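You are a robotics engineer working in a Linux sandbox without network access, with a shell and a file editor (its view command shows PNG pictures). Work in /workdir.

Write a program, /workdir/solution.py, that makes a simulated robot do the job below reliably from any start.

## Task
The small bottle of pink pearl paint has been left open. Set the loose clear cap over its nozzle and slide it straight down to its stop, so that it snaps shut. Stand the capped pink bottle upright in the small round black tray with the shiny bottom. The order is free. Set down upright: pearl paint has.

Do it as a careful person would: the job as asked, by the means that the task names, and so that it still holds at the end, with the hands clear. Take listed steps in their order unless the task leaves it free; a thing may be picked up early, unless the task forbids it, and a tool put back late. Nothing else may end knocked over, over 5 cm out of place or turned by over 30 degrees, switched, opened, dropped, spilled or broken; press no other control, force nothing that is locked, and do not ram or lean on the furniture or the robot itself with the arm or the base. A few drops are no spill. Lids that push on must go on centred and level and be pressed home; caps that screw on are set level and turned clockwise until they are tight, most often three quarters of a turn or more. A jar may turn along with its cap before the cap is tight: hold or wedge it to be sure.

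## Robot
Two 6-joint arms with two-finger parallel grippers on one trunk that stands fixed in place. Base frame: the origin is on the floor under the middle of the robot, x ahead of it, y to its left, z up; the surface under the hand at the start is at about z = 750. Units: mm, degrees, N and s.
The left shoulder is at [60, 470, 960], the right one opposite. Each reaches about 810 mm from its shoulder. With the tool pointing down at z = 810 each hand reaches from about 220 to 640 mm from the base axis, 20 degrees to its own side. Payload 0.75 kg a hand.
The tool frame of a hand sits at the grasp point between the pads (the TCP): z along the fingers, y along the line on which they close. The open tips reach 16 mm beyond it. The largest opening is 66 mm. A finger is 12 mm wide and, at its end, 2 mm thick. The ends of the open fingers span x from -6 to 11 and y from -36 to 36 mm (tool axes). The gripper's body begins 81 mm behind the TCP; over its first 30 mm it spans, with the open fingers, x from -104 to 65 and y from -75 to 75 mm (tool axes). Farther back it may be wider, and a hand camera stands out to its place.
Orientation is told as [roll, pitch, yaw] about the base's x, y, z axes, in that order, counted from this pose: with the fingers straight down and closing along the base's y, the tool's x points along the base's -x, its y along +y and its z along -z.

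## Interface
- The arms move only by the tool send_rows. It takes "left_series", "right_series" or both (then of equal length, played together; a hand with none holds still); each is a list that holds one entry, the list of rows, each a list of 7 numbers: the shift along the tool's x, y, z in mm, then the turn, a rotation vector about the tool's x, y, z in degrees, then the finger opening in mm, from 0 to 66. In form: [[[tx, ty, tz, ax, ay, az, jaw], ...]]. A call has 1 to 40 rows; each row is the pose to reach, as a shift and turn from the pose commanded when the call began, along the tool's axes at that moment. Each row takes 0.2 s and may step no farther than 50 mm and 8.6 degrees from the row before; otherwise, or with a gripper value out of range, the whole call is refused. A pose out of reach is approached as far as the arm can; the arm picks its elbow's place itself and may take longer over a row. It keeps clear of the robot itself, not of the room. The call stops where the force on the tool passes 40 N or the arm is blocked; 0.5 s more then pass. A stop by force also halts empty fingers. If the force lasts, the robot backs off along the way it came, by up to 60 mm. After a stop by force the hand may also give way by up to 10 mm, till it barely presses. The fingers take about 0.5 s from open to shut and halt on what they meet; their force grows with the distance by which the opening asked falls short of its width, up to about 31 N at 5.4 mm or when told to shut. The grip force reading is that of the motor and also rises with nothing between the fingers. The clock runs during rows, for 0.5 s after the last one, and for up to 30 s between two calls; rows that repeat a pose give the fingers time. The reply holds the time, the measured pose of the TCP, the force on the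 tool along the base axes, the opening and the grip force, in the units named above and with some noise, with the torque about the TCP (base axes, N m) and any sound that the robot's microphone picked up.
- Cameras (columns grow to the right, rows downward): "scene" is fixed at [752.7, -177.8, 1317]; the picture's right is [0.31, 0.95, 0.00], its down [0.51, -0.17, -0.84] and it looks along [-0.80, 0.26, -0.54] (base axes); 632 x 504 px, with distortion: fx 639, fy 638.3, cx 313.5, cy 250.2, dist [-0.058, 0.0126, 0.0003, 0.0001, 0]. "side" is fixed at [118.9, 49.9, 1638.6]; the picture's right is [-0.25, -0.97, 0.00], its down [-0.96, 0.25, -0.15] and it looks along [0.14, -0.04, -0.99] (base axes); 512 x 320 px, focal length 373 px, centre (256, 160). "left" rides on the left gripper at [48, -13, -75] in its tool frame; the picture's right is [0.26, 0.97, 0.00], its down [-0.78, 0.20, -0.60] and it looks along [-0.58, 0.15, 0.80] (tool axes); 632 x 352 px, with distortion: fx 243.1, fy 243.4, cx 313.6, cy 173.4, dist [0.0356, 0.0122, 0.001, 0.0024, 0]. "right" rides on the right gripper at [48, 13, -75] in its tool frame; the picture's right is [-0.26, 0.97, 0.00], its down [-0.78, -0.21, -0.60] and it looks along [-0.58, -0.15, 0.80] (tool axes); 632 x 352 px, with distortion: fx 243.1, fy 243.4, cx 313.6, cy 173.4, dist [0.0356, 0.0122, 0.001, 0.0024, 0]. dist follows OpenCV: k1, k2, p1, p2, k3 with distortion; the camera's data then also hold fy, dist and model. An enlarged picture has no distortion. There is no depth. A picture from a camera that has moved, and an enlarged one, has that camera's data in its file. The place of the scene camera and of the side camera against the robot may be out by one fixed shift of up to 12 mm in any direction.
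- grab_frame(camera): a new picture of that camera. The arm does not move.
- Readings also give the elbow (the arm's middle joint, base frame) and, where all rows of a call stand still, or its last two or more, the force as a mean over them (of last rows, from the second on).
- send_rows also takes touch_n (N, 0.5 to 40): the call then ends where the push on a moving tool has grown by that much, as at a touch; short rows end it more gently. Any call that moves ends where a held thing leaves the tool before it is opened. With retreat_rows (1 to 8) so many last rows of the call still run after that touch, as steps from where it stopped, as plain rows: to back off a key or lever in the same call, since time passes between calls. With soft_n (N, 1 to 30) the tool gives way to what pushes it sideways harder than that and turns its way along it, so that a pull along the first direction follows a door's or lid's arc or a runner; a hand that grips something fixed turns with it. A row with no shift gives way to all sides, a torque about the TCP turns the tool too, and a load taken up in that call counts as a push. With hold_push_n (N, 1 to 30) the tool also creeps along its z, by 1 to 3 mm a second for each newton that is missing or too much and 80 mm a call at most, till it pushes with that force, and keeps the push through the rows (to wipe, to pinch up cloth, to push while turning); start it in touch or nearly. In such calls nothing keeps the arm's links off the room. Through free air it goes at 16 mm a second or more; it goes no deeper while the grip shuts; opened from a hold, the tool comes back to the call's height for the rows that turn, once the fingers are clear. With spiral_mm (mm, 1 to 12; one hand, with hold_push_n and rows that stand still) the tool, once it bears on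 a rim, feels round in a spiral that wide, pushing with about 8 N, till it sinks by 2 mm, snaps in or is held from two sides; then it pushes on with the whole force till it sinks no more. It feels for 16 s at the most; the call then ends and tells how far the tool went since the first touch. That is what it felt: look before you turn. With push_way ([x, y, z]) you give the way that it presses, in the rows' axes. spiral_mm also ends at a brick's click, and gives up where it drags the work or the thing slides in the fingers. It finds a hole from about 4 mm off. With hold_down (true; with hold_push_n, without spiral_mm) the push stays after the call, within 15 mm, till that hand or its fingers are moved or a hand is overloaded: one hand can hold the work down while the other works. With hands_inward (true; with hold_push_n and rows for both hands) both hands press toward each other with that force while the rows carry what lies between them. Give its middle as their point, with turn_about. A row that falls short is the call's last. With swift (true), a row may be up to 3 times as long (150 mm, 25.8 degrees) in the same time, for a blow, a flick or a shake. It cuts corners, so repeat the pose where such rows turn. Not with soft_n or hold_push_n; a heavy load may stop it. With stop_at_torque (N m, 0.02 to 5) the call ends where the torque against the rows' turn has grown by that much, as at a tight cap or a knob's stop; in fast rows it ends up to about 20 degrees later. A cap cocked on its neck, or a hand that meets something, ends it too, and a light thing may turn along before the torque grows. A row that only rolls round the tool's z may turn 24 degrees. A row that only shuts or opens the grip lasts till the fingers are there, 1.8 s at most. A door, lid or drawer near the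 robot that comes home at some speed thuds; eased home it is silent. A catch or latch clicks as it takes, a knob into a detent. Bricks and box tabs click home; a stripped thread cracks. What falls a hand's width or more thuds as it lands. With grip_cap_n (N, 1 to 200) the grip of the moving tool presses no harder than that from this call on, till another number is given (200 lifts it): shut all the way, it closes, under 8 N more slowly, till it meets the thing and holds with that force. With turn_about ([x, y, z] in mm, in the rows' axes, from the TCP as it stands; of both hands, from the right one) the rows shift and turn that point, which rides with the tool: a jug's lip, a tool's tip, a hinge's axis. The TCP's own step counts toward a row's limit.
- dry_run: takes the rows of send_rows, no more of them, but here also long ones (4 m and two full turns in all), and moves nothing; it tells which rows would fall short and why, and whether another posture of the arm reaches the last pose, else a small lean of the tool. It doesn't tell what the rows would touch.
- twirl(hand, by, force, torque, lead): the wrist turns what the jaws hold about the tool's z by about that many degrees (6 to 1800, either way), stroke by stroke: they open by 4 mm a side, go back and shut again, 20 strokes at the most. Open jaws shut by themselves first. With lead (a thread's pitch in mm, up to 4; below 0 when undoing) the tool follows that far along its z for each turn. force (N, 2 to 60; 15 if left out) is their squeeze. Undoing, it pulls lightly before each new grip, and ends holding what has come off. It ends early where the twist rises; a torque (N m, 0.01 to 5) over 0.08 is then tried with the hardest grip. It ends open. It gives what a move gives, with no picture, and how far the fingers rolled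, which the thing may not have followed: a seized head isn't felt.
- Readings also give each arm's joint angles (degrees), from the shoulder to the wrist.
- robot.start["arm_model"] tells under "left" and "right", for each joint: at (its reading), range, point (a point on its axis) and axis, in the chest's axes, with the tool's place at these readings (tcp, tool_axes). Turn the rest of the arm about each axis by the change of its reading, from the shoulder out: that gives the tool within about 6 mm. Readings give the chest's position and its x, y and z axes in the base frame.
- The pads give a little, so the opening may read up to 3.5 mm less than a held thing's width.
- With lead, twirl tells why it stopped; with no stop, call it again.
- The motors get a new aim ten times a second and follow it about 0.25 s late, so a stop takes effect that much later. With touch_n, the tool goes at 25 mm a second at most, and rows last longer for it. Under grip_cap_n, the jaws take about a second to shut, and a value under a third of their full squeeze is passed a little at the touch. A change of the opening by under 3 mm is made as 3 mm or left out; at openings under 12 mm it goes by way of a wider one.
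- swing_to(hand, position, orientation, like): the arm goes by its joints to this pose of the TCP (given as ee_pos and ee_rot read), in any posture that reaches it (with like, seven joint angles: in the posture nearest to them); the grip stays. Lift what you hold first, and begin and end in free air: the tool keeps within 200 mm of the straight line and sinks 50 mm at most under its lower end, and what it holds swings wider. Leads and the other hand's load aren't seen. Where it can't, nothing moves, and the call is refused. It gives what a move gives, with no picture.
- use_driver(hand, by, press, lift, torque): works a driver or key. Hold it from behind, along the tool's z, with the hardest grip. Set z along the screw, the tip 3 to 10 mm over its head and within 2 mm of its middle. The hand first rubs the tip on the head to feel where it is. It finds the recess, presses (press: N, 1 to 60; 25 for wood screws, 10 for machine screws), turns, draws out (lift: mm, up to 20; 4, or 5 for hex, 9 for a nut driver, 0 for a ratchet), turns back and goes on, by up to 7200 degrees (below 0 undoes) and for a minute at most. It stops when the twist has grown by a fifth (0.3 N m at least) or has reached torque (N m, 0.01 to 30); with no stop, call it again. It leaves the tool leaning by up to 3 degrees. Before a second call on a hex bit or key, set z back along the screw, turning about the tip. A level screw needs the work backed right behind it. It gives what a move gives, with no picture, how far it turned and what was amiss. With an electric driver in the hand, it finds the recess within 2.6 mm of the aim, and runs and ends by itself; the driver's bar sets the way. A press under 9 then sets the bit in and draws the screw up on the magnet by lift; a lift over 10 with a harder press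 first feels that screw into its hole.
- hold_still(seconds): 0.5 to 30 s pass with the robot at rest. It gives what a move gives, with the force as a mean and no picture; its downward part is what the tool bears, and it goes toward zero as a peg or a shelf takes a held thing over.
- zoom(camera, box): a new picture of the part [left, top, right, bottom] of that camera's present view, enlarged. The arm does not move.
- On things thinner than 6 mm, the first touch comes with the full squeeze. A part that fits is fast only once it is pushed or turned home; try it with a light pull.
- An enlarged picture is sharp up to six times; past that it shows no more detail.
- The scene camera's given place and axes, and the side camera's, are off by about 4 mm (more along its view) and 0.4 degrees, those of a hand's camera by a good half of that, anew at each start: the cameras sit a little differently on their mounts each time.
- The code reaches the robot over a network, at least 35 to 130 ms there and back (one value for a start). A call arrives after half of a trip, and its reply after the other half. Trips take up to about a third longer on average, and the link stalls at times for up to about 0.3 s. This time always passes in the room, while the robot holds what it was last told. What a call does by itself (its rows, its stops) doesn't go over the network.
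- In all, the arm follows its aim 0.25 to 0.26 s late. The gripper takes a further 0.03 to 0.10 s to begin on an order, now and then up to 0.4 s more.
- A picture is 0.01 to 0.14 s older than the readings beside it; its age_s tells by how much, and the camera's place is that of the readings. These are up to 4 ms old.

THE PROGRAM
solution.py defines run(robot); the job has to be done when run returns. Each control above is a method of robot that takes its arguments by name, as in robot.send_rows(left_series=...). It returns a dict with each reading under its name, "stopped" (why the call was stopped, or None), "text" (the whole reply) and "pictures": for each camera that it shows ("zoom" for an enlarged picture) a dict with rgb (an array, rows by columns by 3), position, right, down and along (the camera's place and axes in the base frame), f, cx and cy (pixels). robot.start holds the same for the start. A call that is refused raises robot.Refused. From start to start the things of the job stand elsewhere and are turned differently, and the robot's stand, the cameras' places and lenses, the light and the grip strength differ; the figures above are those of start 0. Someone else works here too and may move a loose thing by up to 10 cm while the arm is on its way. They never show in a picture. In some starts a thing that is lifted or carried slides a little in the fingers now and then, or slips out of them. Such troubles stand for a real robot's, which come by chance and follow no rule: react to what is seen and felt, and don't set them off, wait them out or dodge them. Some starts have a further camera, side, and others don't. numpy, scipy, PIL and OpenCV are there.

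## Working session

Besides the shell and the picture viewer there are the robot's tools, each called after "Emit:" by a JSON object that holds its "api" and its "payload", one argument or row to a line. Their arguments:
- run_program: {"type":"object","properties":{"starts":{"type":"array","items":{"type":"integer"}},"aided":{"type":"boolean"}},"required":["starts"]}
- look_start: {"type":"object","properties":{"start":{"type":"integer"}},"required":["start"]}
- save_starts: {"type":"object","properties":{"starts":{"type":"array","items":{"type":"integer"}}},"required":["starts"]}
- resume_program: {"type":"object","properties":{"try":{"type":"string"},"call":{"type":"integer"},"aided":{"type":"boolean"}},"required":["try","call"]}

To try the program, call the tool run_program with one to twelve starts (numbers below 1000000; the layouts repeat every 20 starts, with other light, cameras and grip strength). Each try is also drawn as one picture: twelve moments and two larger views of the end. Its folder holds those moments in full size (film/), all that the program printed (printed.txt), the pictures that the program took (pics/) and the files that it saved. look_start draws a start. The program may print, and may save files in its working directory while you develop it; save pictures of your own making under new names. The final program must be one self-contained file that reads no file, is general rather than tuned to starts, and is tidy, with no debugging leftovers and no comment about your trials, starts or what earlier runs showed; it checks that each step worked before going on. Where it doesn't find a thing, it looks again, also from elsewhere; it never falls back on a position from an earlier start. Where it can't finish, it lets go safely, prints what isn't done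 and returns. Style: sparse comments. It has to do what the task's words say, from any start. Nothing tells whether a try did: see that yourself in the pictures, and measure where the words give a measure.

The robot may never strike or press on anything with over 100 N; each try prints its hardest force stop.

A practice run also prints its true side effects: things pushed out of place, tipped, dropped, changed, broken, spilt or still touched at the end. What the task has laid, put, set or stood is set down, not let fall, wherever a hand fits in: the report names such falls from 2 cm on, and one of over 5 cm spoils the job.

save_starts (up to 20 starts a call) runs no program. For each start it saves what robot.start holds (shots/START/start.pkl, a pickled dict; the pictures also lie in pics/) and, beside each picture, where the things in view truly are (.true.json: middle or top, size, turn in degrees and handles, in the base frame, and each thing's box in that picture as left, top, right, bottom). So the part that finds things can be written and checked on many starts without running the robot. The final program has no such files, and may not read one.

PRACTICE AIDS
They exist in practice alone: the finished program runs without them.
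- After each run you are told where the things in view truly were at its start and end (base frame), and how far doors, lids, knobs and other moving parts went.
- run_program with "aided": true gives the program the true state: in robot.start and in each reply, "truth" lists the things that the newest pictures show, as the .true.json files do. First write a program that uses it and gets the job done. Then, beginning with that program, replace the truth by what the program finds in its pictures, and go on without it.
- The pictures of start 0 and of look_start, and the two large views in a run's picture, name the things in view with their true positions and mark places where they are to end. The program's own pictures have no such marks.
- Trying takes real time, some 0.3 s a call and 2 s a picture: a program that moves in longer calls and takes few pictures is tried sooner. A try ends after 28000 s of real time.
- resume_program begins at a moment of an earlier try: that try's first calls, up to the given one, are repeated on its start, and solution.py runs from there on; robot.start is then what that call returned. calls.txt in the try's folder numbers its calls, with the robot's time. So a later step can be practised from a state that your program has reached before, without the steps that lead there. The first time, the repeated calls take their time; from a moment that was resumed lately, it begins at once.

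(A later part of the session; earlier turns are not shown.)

View /workdir/runs/035_start207/film.png

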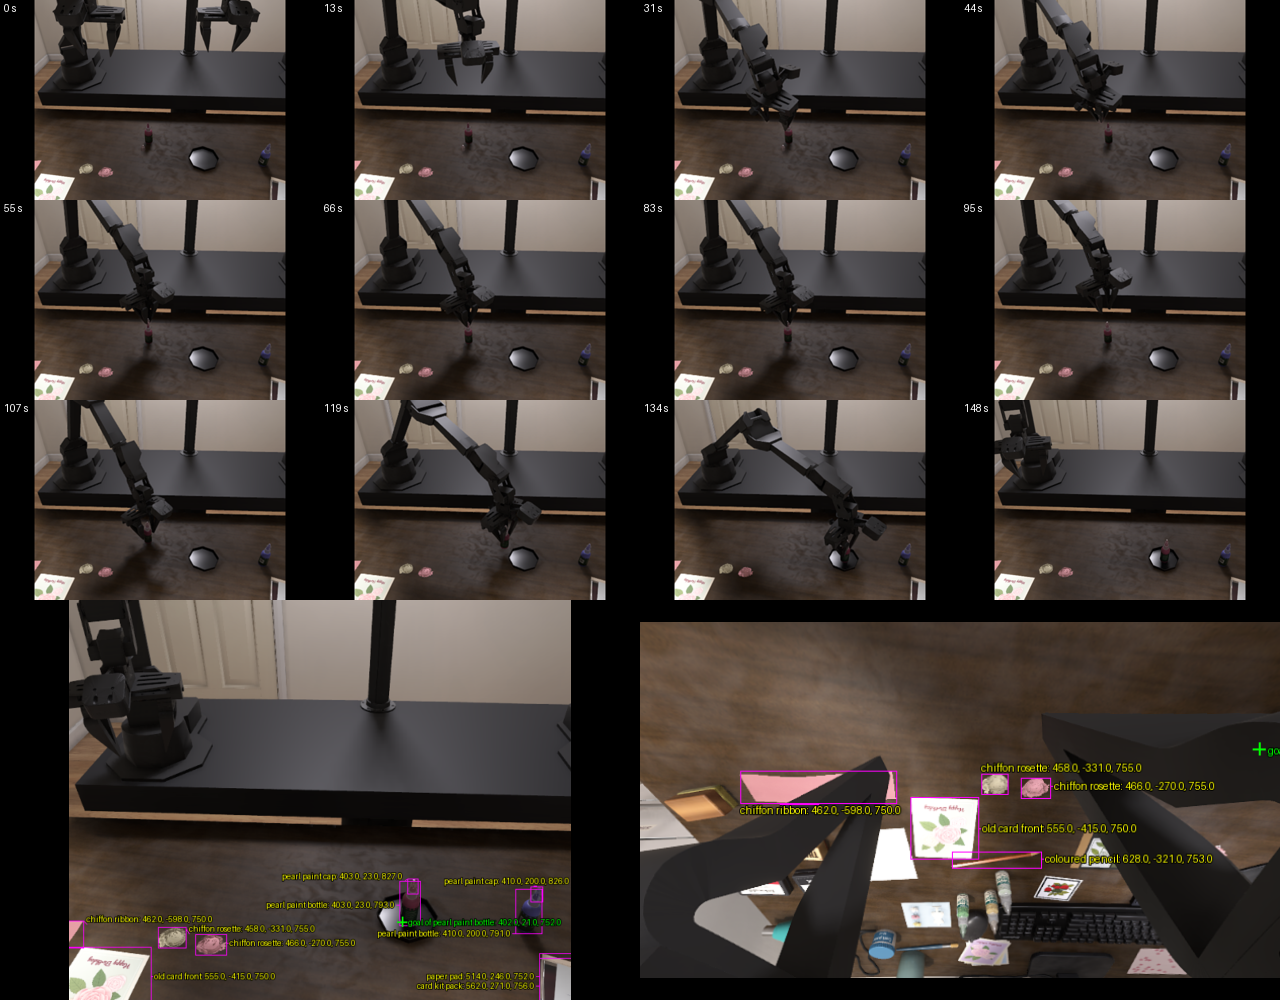

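Emit:
{"api": "run_program", "payload": {
  "starts": [210,211,212,213,214,215,216,217,218,219]
}}

```text
start 210: the program ran to its end; ended at 167 s after 134 calls; force stops 0; side effects: none; picture: runs/036_start210/film.png
truly, at the start (base frame, mm): pearl paint bottle middle [375.0, -5.0, 791.0], turned -109.0 degrees; paint tray top [392.0, 192.0, 752.0], turned -18.0 degrees; pearl paint cap middle [420.0, -70.0, 760.0], turned -90.0 degrees; pearl paint cap middle [460.0, 300.0, 826.0], turned -90.0 degrees; paint tray middle [392.0, 192.0, 756.0], turned -18.0 degrees; pearl paint bottle middle [460.0, 300.0, 791.0], turned -90.0 degrees; chiffon rosette middle [516.0, -170.0, 755.0]; chiffon rosette middle [508.0, -231.0, 755.0]; paper pad middle [564.0, 346.0, 752.0], turned -110.0 degrees; old card front middle [605.0, -315.0, 750.0], turned -94.0 degrees; card kit pack middle [612.0, 371.0, 756.0], turned -110.0 degrees; sealed kraft envelope middle [659.0, -11.0, 750.0], turned -92.0 degrees; sunflower card middle [658.0, 1.0, 751.0], turned -92.0 degrees; left trim rosette middle [661.0, 149.0, 760.0]; glitter glue cap middle [725.0, -205.0, 826.0], turned -102.0 degrees; coloured pencil middle [678.0, -221.0, 753.0], turned -168.0 degrees
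truly, at the end (base frame, mm): pearl paint bottle middle [394.0, 191.0, 793.0], turned -92.0 degrees; paint tray top [392.0, 192.0, 752.0], turned -18.0 degrees; pearl paint cap middle [460.0, 300.0, 826.0], turned -90.0 degrees; pearl paint cap middle [394.0, 191.0, 827.0], turned -140.0 degrees; pearl paint bottle middle [460.0, 300.0, 791.0], turned -90.0 degrees; paint tray middle [392.0, 192.0, 756.0], turned -18.0 degrees; chiffon ribbon middle [512.0, -498.0, 750.0], its own corners [[484.0, -386.0, 750.0], [484.0, -608.0, 751.0], [534.0, -611.0, 750.0], [534.0, -388.0, 750.0]], 100% lying open; chiffon rosette middle [508.0, -231.0, 755.0]; paper pad middle [564.0, 346.0, 752.0], turned -110.0 degrees; chiffon rosette middle [516.0, -170.0, 755.0]; card kit pack middle [612.0, 371.0, 756.0], turned -110.0 degrees; punch lever middle [618.0, 525.0, 806.0], turned to -0.0 degrees (shut 0.0, open 20.0); old card front middle [605.0, -315.0, 750.0], turned -94.0 degrees; circle punch middle [585.0, 505.0, 775.0], turned -90.0 degrees; card strip middle [555.0, 615.0, 750.0], turned -86.0 degrees; rubber stamp middle [630.0, -560.0, 763.0], turned -95.0 degrees
truly, parts that move: punch lever turns from 0 (shut) to 20 (open) degrees: -0 at the start, -0 to -0 on the way, -0 at the end; front flap turns from 0 (shut) to 175 (open) degrees: -0 at the start, -0 to -0 on the way, -0 at the end
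The pink bottle stands capped in the tray.

start 211: the program ran to its end; ended at 130 s after 109 calls; force stops 0; side effects: none; picture: runs/036_start211/film.png
truly, at the start (base frame, mm): pearl paint bottle middle [407.0, -114.0, 791.0], turned 27.0 degrees; paint tray top [325.0, 58.0, 752.0], turned 176.0 degrees; paint tray middle [325.0, 58.0, 756.0], turned 176.0 degrees; pearl paint cap middle [460.0, 200.0, 826.0], turned -90.0 degrees; pearl paint bottle middle [460.0, 200.0, 791.0], turned -90.0 degrees; pearl paint cap middle [420.0, -170.0, 760.0], turned -90.0 degrees; chiffon rosette middle [516.0, -270.0, 755.0]; chiffon rosette middle [508.0, -331.0, 755.0]; paper pad middle [564.0, 246.0, 752.0], turned -110.0 degrees; left trim rosette middle [661.0, 49.0, 760.0]; middle trim rosette middle [671.0, 13.0, 761.0]; card kit pack middle [612.0, 271.0, 756.0], turned -110.0 degrees; old card front middle [605.0, -415.0, 750.0], turned -94.0 degrees; right trim rosette middle [683.0, -25.0, 762.0]; sunflower card middle [658.0, -99.0, 751.0], turned -92.0 degrees; sealed kraft envelope middle [659.0, -111.0, 750.0], turned -92.0 degrees
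truly, at the end (base frame, mm): pearl paint bottle middle [326.0, 60.0, 793.0], turned 53.0 degrees; paint tray top [325.0, 58.0, 752.0], turned 176.0 degrees; pearl paint cap middle [460.0, 200.0, 826.0], turned -90.0 degrees; chiffon rosette middle [508.0, -331.0, 755.0]; pearl paint bottle middle [460.0, 200.0, 791.0], turned -90.0 degrees; chiffon rosette middle [516.0, -270.0, 755.0]; pearl paint cap middle [326.0, 60.0, 827.0], turned -111.0 degrees; punch lever middle [618.0, 425.0, 806.0], turned to -0.0 degrees (shut 0.0, open 20.0); paper pad middle [564.0, 246.0, 752.0], turned -110.0 degrees; circle punch middle [585.0, 405.0, 775.0], turned -90.0 degrees; chiffon ribbon middle [512.0, -598.0, 750.0], its own corners [[484.0, -486.0, 750.0], [484.0, -708.0, 751.0], [534.0, -711.0, 750.0], [534.0, -488.0, 750.0]], 100% lying open; old card front middle [605.0, -415.0, 750.0], turned -94.0 degrees; paint tray middle [325.0, 58.0, 756.0], turned 176.0 degrees; card kit pack middle [612.0, 271.0, 756.0], turned -110.0 degrees
truly, parts that move: punch lever turns from 0 (shut) to 20 (open) degrees: -0 at the start, -0 to -0 on the way, -0 at the end; punch ram slides from 0 (shut) to 16 (open) mm: -0 at the start, -0 to -0 on the way, -0 at the end; front flap turns from 0 (shut) to 175 (open) degrees: -0 at the start, -0 to -0 on the way, -0 at the end
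The pink bottle stands capped in the tray.

start 212: the program ran to its end; ended at 145 s after 109 calls; force stops 0; side effects: none; picture: runs/036_start212/film.png
truly, at the start (base frame, mm): pearl paint bottle middle [372.0, 33.0, 791.0], turned -158.0 degrees; paint tray top [328.0, 129.0, 752.0], turned -179.0 degrees; paint tray middle [328.0, 129.0, 756.0], turned -179.0 degrees; pearl paint cap middle [510.0, 250.0, 826.0], turned -90.0 degrees; pearl paint bottle middle [510.0, 250.0, 791.0], turned -90.0 degrees; pearl paint cap middle [470.0, -120.0, 760.0], turned -90.0 degrees; chiffon rosette middle [566.0, -220.0, 755.0]; chiffon rosette middle [558.0, -281.0, 755.0]; paper pad middle [614.0, 296.0, 752.0], turned -110.0 degrees
truly, at the end (base frame, mm): pearl paint bottle middle [329.0, 129.0, 793.0], turned -155.0 degrees; paint tray top [328.0, 129.0, 752.0], turned -179.0 degrees; pearl paint cap middle [510.0, 250.0, 826.0], turned -90.0 degrees; pearl paint cap middle [329.0, 129.0, 827.0], turned -62.0 degrees; pearl paint bottle middle [510.0, 250.0, 791.0], turned -90.0 degrees; paint tray middle [328.0, 129.0, 756.0], turned -179.0 degrees; chiffon rosette middle [558.0, -281.0, 755.0]; chiffon rosette middle [566.0, -220.0, 755.0]; chiffon ribbon middle [562.0, -548.0, 750.0], its own corners [[534.0, -436.0, 750.0], [534.0, -658.0, 751.0], [584.0, -661.0, 750.0], [584.0, -438.0, 750.0]], 100% lying open; paper pad middle [614.0, 296.0, 752.0], turned -110.0 degrees; punch lever middle [668.0, 475.0, 806.0], turned to -0.0 degrees (shut 0.0, open 20.0); punch ram middle [665.0, 475.0, 786.0], slid to -0.0 (shut 0.0, open 16.0); card strip middle [605.0, 565.0, 750.0], turned -86.0 degrees; old card front middle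 [655.0, -365.0, 750.0], turned -94.0 degrees; card kit pack middle [662.0, 321.0, 756.0], turned -110.0 degrees; circle punch middle [635.0, 455.0, 775.0], turned -90.0 degrees
truly, parts that move: punch lever turns from 0 (shut) to 20 (open) degrees: -0 at the start, -0 to -0 on the way, -0 at the end; punch ram slides from 0 (shut) to 16 (open) mm: -0 at the start, -0 to -0 on the way, -0 at the end; front flap turns from 0 (shut) to 175 (open) degrees: -0 at the start, -0 to -0 on the way, -0 at the end
The pink bottle stands capped in the tray.

start 213: the program ran to its end; ended at 144 s after 116 calls; force stops 0; side effects: none; picture: runs/036_start213/film.png
truly, at the start (base frame, mm): pearl paint bottle middle [265.0, 7.0, 791.0], turned 105.0 degrees; paint tray top [317.0, 139.0, 752.0], turned 75.0 degrees; pearl paint cap middle [320.0, -70.0, 760.0], turned -90.0 degrees; pearl paint cap middle [360.0, 300.0, 826.0], turned -90.0 degrees; paint tray middle [317.0, 139.0, 756.0], turned 75.0 degrees; chiffon rosette middle [416.0, -170.0, 755.0]; pearl paint bottle middle [360.0, 300.0, 791.0], turned -90.0 degrees; chiffon rosette middle [408.0, -231.0, 755.0]; sealed kraft envelope middle [559.0, -11.0, 750.0], turned -92.0 degrees; sunflower card middle [558.0, 1.0, 751.0], turned -92.0 degrees; glitter glue cap middle [625.0, -205.0, 826.0], turned -102.0 degrees; left trim rosette middle [561.0, 149.0, 760.0]; middle trim rosette middle [571.0, 113.0, 761.0]; right trim rosette middle [583.0, 75.0, 762.0]; paper pad middle [464.0, 346.0, 752.0], turned -110.0 degrees; coloured pencil middle [578.0, -221.0, 753.0], turned -168.0 degrees
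truly, at the end (base frame, mm): pearl paint bottle middle [318.0, 137.0, 793.0], turned 120.0 degrees; paint tray top [317.0, 139.0, 752.0], turned 75.0 degrees; pearl paint cap middle [360.0, 300.0, 826.0], turned -90.0 degrees; pearl paint bottle middle [360.0, 300.0, 791.0], turned -90.0 degrees; paper pad middle [464.0, 346.0, 752.0], turned -110.0 degrees; chiffon ribbon middle [412.0, -498.0, 750.0], its own corners [[384.0, -386.0, 750.0], [384.0, -608.0, 751.0], [434.0, -611.0, 750.0], [434.0, -388.0, 750.0]], 100% lying open; pearl paint cap middle [318.0, 137.0, 827.0], turned -98.0 degrees; chiffon rosette middle [408.0, -231.0, 755.0]; card kit pack middle [512.0, 371.0, 756.0], turned -110.0 degrees; punch lever middle [518.0, 525.0, 806.0], turned to -0.0 degrees (shut 0.0, open 20.0); old card front middle [505.0, -315.0, 750.0], turned -94.0 degrees; punch ram middle [515.0, 525.0, 786.0], slid to -0.0 (shut 0.0, open 16.0); paint tray middle [317.0, 139.0, 756.0], turned 75.0 degrees; chiffon rosette middle [416.0, -170.0, 755.0]; circle punch middle [485.0, 505.0, 775.0], turned -90.0 degrees; crumpled paper scrap middle [469.0, -600.0, 761.0]
truly, parts that move: punch lever turns from 0 (shut) to 20 (open) degrees: -0 at the start, -0 to -0 on the way, -0 at the end; punch ram slides from 0 (shut) to 16 (open) mm: -0 at the start, -0 to -0 on the way, -0 at the end; front flap turns from 0 (shut) to 175 (open) degrees: -0 at the start, -0 to -0 on the way, -0 at the end
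The pink bottle stands capped in the tray.

start 214: the program ran to its end; ended at 141 s after 112 calls; force stops 0; side effects: none; picture: runs/036_start214/film.png
truly, at the start (base frame, mm): pearl paint bottle middle [260.0, -41.0, 791.0], turned -37.0 degrees; paint tray top [273.0, 85.0, 752.0], turned 63.0 degrees; paint tray middle [273.0, 85.0, 756.0], turned 63.0 degrees; pearl paint cap middle [410.0, 300.0, 826.0], turned -90.0 degrees; pearl paint cap middle [370.0, -70.0, 760.0], turned -90.0 degrees; pearl paint bottle middle [410.0, 300.0, 791.0], turned -90.0 degrees; chiffon rosette middle [458.0, -231.0, 755.0]; chiffon rosette middle [466.0, -170.0, 755.0]; left trim rosette middle [611.0, 149.0, 760.0]; middle trim rosette middle [621.0, 113.0, 761.0]; right trim rosette middle [633.0, 75.0, 762.0]; sunflower card middle [608.0, 1.0, 751.0], turned -92.0 degrees; sealed kraft envelope middle [609.0, -11.0, 750.0], turned -92.0 degrees; paper pad middle [514.0, 346.0, 752.0], turned -110.0 degrees; front flap middle [672.0, 134.0, 760.0], turned to -0.0 degrees (shut 0.0, open 175.0); card kit pack middle [562.0, 371.0, 756.0], turned -110.0 degrees
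truly, at the end (base frame, mm): pearl paint bottle middle [274.0, 83.0, 793.0], turned -28.0 degrees; paint tray top [273.0, 85.0, 752.0], turned 63.0 degrees; pearl paint cap middle [410.0, 300.0, 826.0], turned -90.0 degrees; pearl paint bottle middle [410.0, 300.0, 791.0], turned -90.0 degrees; chiffon ribbon middle [462.0, -498.0, 750.0], its own corners [[434.0, -386.0, 750.0], [434.0, -608.0, 751.0], [484.0, -611.0, 750.0], [484.0, -388.0, 750.0]], 100% lying open; chiffon rosette middle [458.0, -231.0, 755.0]; pearl paint cap middle [274.0, 83.0, 827.0], turned -84.0 degrees; card kit pack middle [562.0, 371.0, 756.0], turned -110.0 degrees; chiffon rosette middle [466.0, -170.0, 755.0]; old card front middle [555.0, -315.0, 750.0], turned -94.0 degrees; punch lever middle [568.0, 525.0, 806.0], turned to -0.0 degrees (shut 0.0, open 20.0); paint tray middle [273.0, 85.0, 756.0], turned 63.0 degrees; circle punch middle [535.0, 505.0, 775.0], turned -90.0 degrees; crumpled paper scrap middle [519.0, -600.0, 761.0]; card strip middle [505.0, 615.0, 750.0], turned -86.0 degrees; rubber stamp middle [580.0, -560.0, 763.0], turned -95.0 degrees
truly, parts that move: front flap turns from 0 (shut) to 175 (open) degrees: -0 at the start, -0 to -0 on the way, -0 at the end; punch lever turns from 0 (shut) to 20 (open) degrees: -0 at the start, -0 to -0 on the way, -0 at the end
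The pink bottle stands capped in the tray.

start 215: the program ran to its end; ended at 176 s after 134 calls; force stops 0; side effects: none; picture: runs/036_start215/film.png
truly, at the start (base frame, mm): pearl paint bottle middle [380.0, -35.0, 791.0], turned 88.0 degrees; paint tray top [324.0, 185.0, 752.0], turned -10.0 degrees; paint tray middle [324.0, 185.0, 756.0], turned -10.0 degrees; pearl paint bottle middle [460.0, 300.0, 791.0], turned -90.0 degrees; pearl paint cap middle [420.0, -70.0, 760.0], turned -90.0 degrees; chiffon rosette middle [516.0, -170.0, 755.0]; chiffon rosette middle [508.0, -231.0, 755.0]; paper pad middle [564.0, 346.0, 752.0], turned -110.0 degrees; left trim rosette middle [661.0, 149.0, 760.0]
truly, at the end (base frame, mm): pearl paint bottle middle [325.0, 184.0, 793.0], turned 98.0 degrees; paint tray top [324.0, 185.0, 752.0], turned -10.0 degrees; pearl paint cap middle [325.0, 184.0, 827.0], turned -150.0 degrees; pearl paint bottle middle [460.0, 300.0, 791.0], turned -90.0 degrees; paint tray middle [324.0, 185.0, 756.0], turned -10.0 degrees; chiffon ribbon middle [512.0, -498.0, 750.0], its own corners [[484.0, -386.0, 750.0], [484.0, -608.0, 751.0], [534.0, -611.0, 750.0], [534.0, -388.0, 750.0]], 100% lying open; chiffon rosette middle [508.0, -231.0, 755.0]; paper pad middle [564.0, 346.0, 752.0], turned -110.0 degrees; chiffon rosette middle [516.0, -170.0, 755.0]; card kit pack middle [612.0, 371.0, 756.0], turned -110.0 degrees; punch lever middle [618.0, 525.0, 806.0], turned to -0.0 degrees (shut 0.0, open 20.0); old card front middle [605.0, -315.0, 750.0], turned -94.0 degrees; punch ram middle [615.0, 525.0, 786.0], slid to -0.0 (shut 0.0, open 16.0); circle punch middle [585.0, 505.0, 775.0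], turned -90.0 degrees; card strip middle [555.0, 615.0, 750.0], turned -86.0 degrees; rubber stamp middle [630.0, -560.0, 763.0], turned -95.0 degrees
truly, parts that move: punch lever turns from 0 (shut) to 20 (open) degrees: -0 at the start, -0 to -0 on the way, -0 at the end; punch ram slides from 0 (shut) to 16 (open) mm: -0 at the start, -0 to -0 on the way, -0 at the end; front flap turns from 0 (shut) to 175 (open) degrees: -0 at the start, -0 to -0 on the way, -0 at the end
The pink bottle stands capped in the tray.

start 216: the program ran to its end; ended at 148 s after 111 calls; force stops 0; side effects: none; picture: runs/036_start216/film.png
truly, at the start (base frame, mm): pearl paint bottle middle [327.0, -37.0, 791.0], turned -130.0 degrees; paint tray top [443.0, 97.0, 752.0], turned -137.0 degrees; pearl paint cap middle [460.0, 250.0, 826.0], turned -90.0 degrees; pearl paint cap middle [420.0, -120.0, 760.0], turned -90.0 degrees; paint tray middle [443.0, 97.0, 756.0], turned -137.0 degrees; pearl paint bottle middle [460.0, 250.0, 791.0], turned -90.0 degrees; chiffon rosette middle [516.0, -220.0, 755.0]; chiffon rosette middle [508.0, -281.0, 755.0]
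truly, at the end (base frame, mm): pearl paint bottle middle [444.0, 96.0, 793.0], turned -110.0 degrees; paint tray top [443.0, 97.0, 752.0], turned -137.0 degrees; pearl paint cap middle [460.0, 250.0, 826.0], turned -90.0 degrees; pearl paint bottle middle [460.0, 250.0, 791.0], turned -90.0 degrees; chiffon rosette middle [508.0, -281.0, 755.0]; pearl paint cap middle [444.0, 96.0, 827.0], turned -41.0 degrees; chiffon rosette middle [516.0, -220.0, 755.0]; paper pad middle [564.0, 296.0, 752.0], turned -110.0 degrees; chiffon ribbon middle [512.0, -548.0, 750.0], its own corners [[484.0, -436.0, 750.0], [484.0, -658.0, 751.0], [534.0, -661.0, 750.0], [534.0, -438.0, 750.0]], 100% lying open; punch lever middle [618.0, 475.0, 806.0], turned to -0.0 degrees (shut 0.0, open 20.0); punch ram middle [615.0, 475.0, 786.0], slid to -0.0 (shut 0.0, open 16.0); old card front middle [605.0, -365.0, 750.0], turned -94.0 degrees; card kit pack middle [612.0, 321.0, 756.0], turned -110.0 degrees; circle punch middle [585.0, 455.0, 775.0], turned -90.0 degrees; paint tray middle [443.0, 97.0, 756.0], turned -137.0 degrees; crumpled paper scrap middle [569.0, -650.0, 761.0]
truly, parts that move: punch lever turns from 0 (shut) to 20 (open) degrees: -0 at the start, -0 to -0 on the way, -0 at the end; punch ram slides from 0 (shut) to 16 (open) mm: -0 at the start, -0 to -0 on the way, -0 at the end; front flap turns from 0 (shut) to 175 (open) degrees: -0 at the start, -0 to -0 on the way, -0 at the end
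The pink bottle stands capped in the tray.

start 217: the program ran to its end; ended at 152 s after 120 calls; force stops 0; side effects: none; picture: runs/036_start217/film.png
truly, at the start (base frame, mm): pearl paint bottle middle [341.0, -43.0, 791.0], turned -167.0 degrees; paint tray top [314.0, 105.0, 752.0], turned 125.0 degrees; pearl paint cap middle [410.0, 250.0, 826.0], turned -90.0 degrees; paint tray middle [314.0, 105.0, 756.0], turned 125.0 degrees; pearl paint bottle middle [410.0, 250.0, 791.0], turned -90.0 degrees; pearl paint cap middle [370.0, -120.0, 760.0], turned -90.0 degrees; chiffon rosette middle [466.0, -220.0, 755.0]; chiffon rosette middle [458.0, -281.0, 755.0]; paper pad middle [514.0, 296.0, 752.0], turned -110.0 degrees; glitter glue cap middle [675.0, -255.0, 826.0], turned -102.0 degrees; old card front middle [555.0, -365.0, 750.0], turned -94.0 degrees; coloured pencil middle [628.0, -271.0, 753.0], turned -168.0 degrees; left trim rosette middle [611.0, 99.0, 760.0]; sealed kraft envelope middle [609.0, -61.0, 750.0], turned -92.0 degrees; sunflower card middle [608.0, -49.0, 751.0], turned -92.0 degrees; card kit pack middle [562.0, 321.0, 756.0], turned -110.0 degrees
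truly, at the end (base frame, mm): pearl paint bottle middle [314.0, 103.0, 793.0], turned -145.0 degrees; paint tray top [314.0, 105.0, 752.0], turned 125.0 degrees; pearl paint cap middle [410.0, 250.0, 826.0], turned -90.0 degrees; pearl paint bottle middle [410.0, 250.0, 791.0], turned -90.0 degrees; chiffon rosette middle [458.0, -281.0, 755.0]; pearl paint cap middle [314.0, 103.0, 827.0], turned -100.0 degrees; chiffon rosette middle [466.0, -220.0, 755.0]; paper pad middle [514.0, 296.0, 752.0], turned -110.0 degrees; punch lever middle [568.0, 475.0, 806.0], turned to -0.0 degrees (shut 0.0, open 20.0); chiffon ribbon middle [462.0, -548.0, 750.0], its own corners [[434.0, -436.0, 750.0], [434.0, -658.0, 751.0], [484.0, -661.0, 750.0], [484.0, -438.0, 750.0]], 100% lying open; old card front middle [555.0, -365.0, 750.0], turned -94.0 degrees; card kit pack middle [562.0, 321.0, 756.0], turned -110.0 degrees; circle punch middle [535.0, 455.0, 775.0], turned -90.0 degrees; card strip middle [505.0, 565.0, 750.0], turned -86.0 degrees; paint tray middle [314.0, 105.0, 756.0], turned 125.0 degrees; cream rosette middle [636.0, 323.0, 767.0]
truly, parts that move: punch lever turns from 0 (shut) to 20 (open) degrees: -0 at the start, -0 to -0 on the way, -0 at the end; front flap turns from 0 (shut) to 175 (open) degrees: -0 at the start, -0 to -0 on the way, -0 at the end
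The pink bottle stands capped in the tray.

start 218: the program ran to its end; ended at 158 s after 122 calls; force stops 0; side effects: none; picture: runs/036_start218/film.png
truly, at the start (base frame, mm): pearl paint bottle middle [375.0, -101.0, 791.0], turned 126.0 degrees; paint tray top [353.0, 93.0, 752.0], turned 69.0 degrees; pearl paint cap middle [410.0, 200.0, 826.0], turned -90.0 degrees; paint tray middle [353.0, 93.0, 756.0], turned 69.0 degrees; pearl paint cap middle [370.0, -170.0, 760.0], turned -90.0 degrees; pearl paint bottle middle [410.0, 200.0, 791.0], turned -90.0 degrees; chiffon rosette middle [467.0, -270.0, 755.0]; chiffon rosette middle [458.0, -331.0, 755.0]; paper pad middle [514.0, 246.0, 752.0], turned -109.0 degrees
truly, at the end (base frame, mm): pearl paint bottle middle [355.0, 93.0, 793.0], turned -149.0 degrees; paint tray top [353.0, 93.0, 752.0], turned 69.0 degrees; pearl paint cap middle [410.0, 200.0, 826.0], turned -90.0 degrees; chiffon rosette middle [458.0, -331.0, 755.0]; pearl paint bottle middle [410.0, 200.0, 791.0], turned -90.0 degrees; chiffon rosette middle [467.0, -270.0, 755.0]; punch lever middle [568.0, 425.0, 806.0], turned to -0.0 degrees (shut 0.0, open 20.0); pearl paint cap middle [355.0, 93.0, 827.0], turned -36.0 degrees; card strip middle [505.0, 515.0, 750.0], turned -86.0 degrees; paper pad middle [514.0, 246.0, 752.0], turned -109.0 degrees; circle punch middle [535.0, 405.0, 775.0], turned -90.0 degrees; old card front middle [555.0, -415.0, 750.0], turned -94.0 degrees; card kit pack middle [562.0, 271.0, 756.0], turned -109.0 degrees; chiffon ribbon middle [462.0, -598.0, 750.0], its own corners [[434.0, -486.0, 750.0], [434.0, -708.0, 751.0], [484.0, -710.0, 750.0], [484.0,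 -488.0, 750.0]], 100% lying open; paint tray middle [353.0, 93.0, 756.0], turned 69.0 degrees; coloured pencil middle [628.0, -321.0, 753.0], turned -168.0 degrees
truly, parts that move: punch lever turns from 0 (shut) to 20 (open) degrees: -0 at the start, -0 to -0 on the way, -0 at the end; front flap turns from 0 (shut) to 175 (open) degrees: -0 at the start, -0 to -0 on the way, -0 at the end
The pink bottle stands capped in the tray.

start 219: the program ran to its end; ended at 139 s after 119 calls; force stops 0; side effects: none; picture: runs/036_start219/film.png
truly, at the start (base frame, mm): pearl paint bottle middle [374.0, -112.0, 791.0], turned 122.0 degrees; paint tray top [336.0, 69.0, 752.0], turned 15.0 degrees; pearl paint cap middle [410.0, 200.0, 826.0], turned -90.0 degrees; paint tray middle [336.0, 69.0, 756.0], turned 15.0 degrees; chiffon rosette middle [458.0, -331.0, 755.0]; chiffon rosette middle [466.0, -270.0, 755.0]; pearl paint bottle middle [410.0, 200.0, 791.0], turned -90.0 degrees; pearl paint cap middle [370.0, -170.0, 760.0], turned -90.0 degrees; glitter glue cap middle [675.0, -305.0, 826.0], turned -102.0 degrees; old card front middle [555.0, -415.0, 750.0], turned -94.0 degrees; coloured pencil middle [628.0, -321.0, 753.0], turned -168.0 degrees; paper pad middle [514.0, 246.0, 752.0], turned -110.0 degrees; glitter glue bottle middle [675.0, -305.0, 791.0], turned -102.0 degrees; left trim rosette middle [611.0, 49.0, 760.0]; glitter glue cap middle [738.0, -325.0, 826.0], turned -102.0 degrees; sealed kraft envelope middle [609.0, -111.0, 750.0], turned -92.0 degrees
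truly, at the end (base frame, mm): pearl paint bottle middle [336.0, 70.0, 793.0], turned 88.0 degrees; paint tray top [336.0, 69.0, 752.0], turned 15.0 degrees; pearl paint cap middle [410.0, 200.0, 826.0], turned -90.0 degrees; chiffon rosette middle [458.0, -331.0, 755.0]; pearl paint bottle middle [410.0, 200.0, 791.0], turned -90.0 degrees; chiffon rosette middle [466.0, -270.0, 755.0]; punch lever middle [568.0, 425.0, 806.0], turned to -0.0 degrees (shut 0.0, open 20.0); punch ram middle [565.0, 425.0, 786.0], slid to -0.0 (shut 0.0, open 16.0); card strip middle [505.0, 515.0, 750.0], turned -86.0 degrees; paper pad middle [514.0, 246.0, 752.0], turned -110.0 degrees; circle punch middle [535.0, 405.0, 775.0], turned -90.0 degrees; old card front middle [555.0, -415.0, 750.0], turned -94.0 degrees; pearl paint cap middle [336.0, 70.0, 827.0], turned -167.0 degrees; chiffon ribbon middle [462.0, -598.0, 750.0], its own corners [[434.0, -486.0, 750.0], [434.0, -708.0, 751.0], [484.0, -711.0, 750.0], [484.0, -488.0, 750.0]], 100% lying open; card kit pack middle [562.0, 271.0, 756.0], turned -110.0 degrees; paint tray middle [336.0, 69.0, 756.0], turned 15.0 degrees
truly, parts that move: punch lever turns from 0 (shut) to 20 (open) degrees: -0 at the start, -0 to -0 on the way, -0 at the end; punch ram slides from 0 (shut) to 16 (open) mm: -0 at the start, -0 to -0 on the way, -0 at the end; front flap turns from 0 (shut) to 175 (open) degrees: -0 at the start, -0 to -0 on the way, -0 at the end
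The pink bottle stands capped in the tray.
```

```bash
cd /workdir && for d in runs/035_* runs/036_*; do echo "$d: $(cat $d/printed.txt | tr '\n' '|')"; done; echo; cut -c1-170 runs/036_start215/calls.txt | sed -n 1,140p
```

```text
runs/035_start200: The pink bottle stands capped in the tray.|
runs/035_start201: The pink bottle stands capped in the tray.|
runs/035_start202: The pink bottle stands capped in the tray.|
runs/035_start203: The pink bottle stands capped in the tray.|
runs/035_start204: The pink bottle stands capped in the tray.|
runs/035_start205: The pink bottle stands capped in the tray.|
runs/035_start206: The pink bottle stands capped in the tray.|
runs/035_start207: The pink bottle stands capped in the tray.|
runs/035_start208: The pink bottle stands capped in the tray.|
runs/035_start209: The pink bottle stands capped in the tray.|
runs/036_start210: The pink bottle stands capped in the tray.|
runs/036_start211: The pink bottle stands capped in the tray.|
runs/036_start212: The pink bottle stands capped in the tray.|
runs/036_start213: The pink bottle stands capped in the tray.|
runs/036_start214: The pink bottle stands capped in the tray.|
runs/036_start215: The pink bottle stands capped in the tray.|
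runs/036_start216: The pink bottle stands capped in the tray.|
runs/036_start217: The pink bottle stands capped in the tray.|
runs/036_start218: The pink bottle stands capped in the tray.|
runs/036_start219: The pink bottle stands capped in the tray.|

1 1.7 s swing_to
2 3.6 s swing_to
3 8.0 s send_rows
4 8.2 s zoom
5 8.3 s zoom
6 8.4 s zoom
7 8.8 s zoom
8 8.9 s zoom
9 9.2 s zoom
10 9.5 s zoom
11 12.0 s send_rows
12 12.1 s zoom
13 14.4 s send_rows
14 14.5 s zoom
15 16.5 s swing_to
16 21.0 s send_rows
17 21.1 s zoom
18 21.2 s zoom
19 23.5 s send_rows
20 23.6 s zoom
21 24.0 s zoom
22 27.1 s swing_to
23 32.9 s send_rows
24 33.0 s zoom
25 33.2 s zoom
26 33.5 s zoom
27 33.7 s zoom
28 34.1 s zoom
29 36.0 s send_rows
30 37.5 s send_rows
31 40.0 s send_rows
32 40.1 s zoom
33 42.0 s send_rows
34 43.4 s send_rows
35 43.5 s zoom
36 45.2 s send_rows
37 47.8 s send_rows
38 52.2 s send_rows
39 52.3 s zoom
40 54.1 s send_rows
41 54.2 s zoom
42 54.6 s zoom
43 56.1 s send_rows
44 56.2 s zoom
45 57.6 s send_rows
46 59.1 s send_rows
47 60.5 s send_rows
48 62.0 s send_rows
49 63.4 s send_rows
50 63.5 s zoom
51 65.1 s send_rows
52 66.5 s send_rows
53 68.0 s send_rows
54 68.1 s zoom
55 69.8 s send_rows
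56 69.9 s zoom
57 71.4 s send_rows
58 72.8 s send_rows
59 74.2 s send_rows
60 75.7 s send_rows
61 77.1 s send_rows
62 78.5 s send_rows
63 80.0 s send_rows
64 81.4 s send_rows
65 82.8 s send_rows
66 84.2 s send_rows
67 85.7 s send_rows
68 87.1 s send_rows
69 87.2 s zoom
70 88.7 s send_rows
71 90.1 s send_rows
72 91.6 s send_rows
73 93.1 s send_rows
74 94.5 s send_rows
75 95.9 s send_rows
76 97.3 s send_rows
77 99.0 s send_rows
78 101.0 s send_rows
79 102.5 s send_rows
80 104.1 s send_rows
81 106.6 s send_rows
82 108.5 s swing_to
83 115.4 s send_rows
84 115.5 s zoom
85 115.7 s zoom
86 117.5 s send_rows
87 118.9 s send_rows
88 121.0 s send_rows
89 121.1 s zoom
90 123.0 s send_rows
91 124.4 s send_rows
92 125.9 s send_rows
93 127.3 s send_rows
94 128.8 s send_rows
95 128.9 s zoom
96 130.4 s send_rows
97 131.8 s send_rows
98 131.9 s zoom
99 133.6 s send_rows
100 135.2 s send_rows
101 135.3 s zoom
102 137.4 s send_rows
103 137.5 s zoom
104 139.6 s send_rows
105 139.7 s zoom
106 141.8 s send_rows
107 141.9 s zoom
108 143.9 s send_rows
109 144.1 s zoom
110 144.2 s zoom
111 145.9 s send_rows
112 146.0 s zoom
113 149.9 s send_rows
114 150.0 s zoom
115 150.2 s zoom
116 151.8 s send_rows
117 153.2 s send_rows
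118 154.7 s send_rows
119 156.1 s send_rows
120 157.5 s send_rows
121 159.0 s send_rows
122 160.4 s send_rows
123 161.8 s send_rows
124 163.3 s send_rows
125 164.7 s send_rows
126 166.8 s send_rows
127 168.8 s send_rows
128 170.5 s send_rows
129 172.5 s send_rows
130 172.6 s zoom
131 173.0 s zoom
132 173.1 s zoom
133 174.4 s send_rows
134 175.7 s swing_to
```

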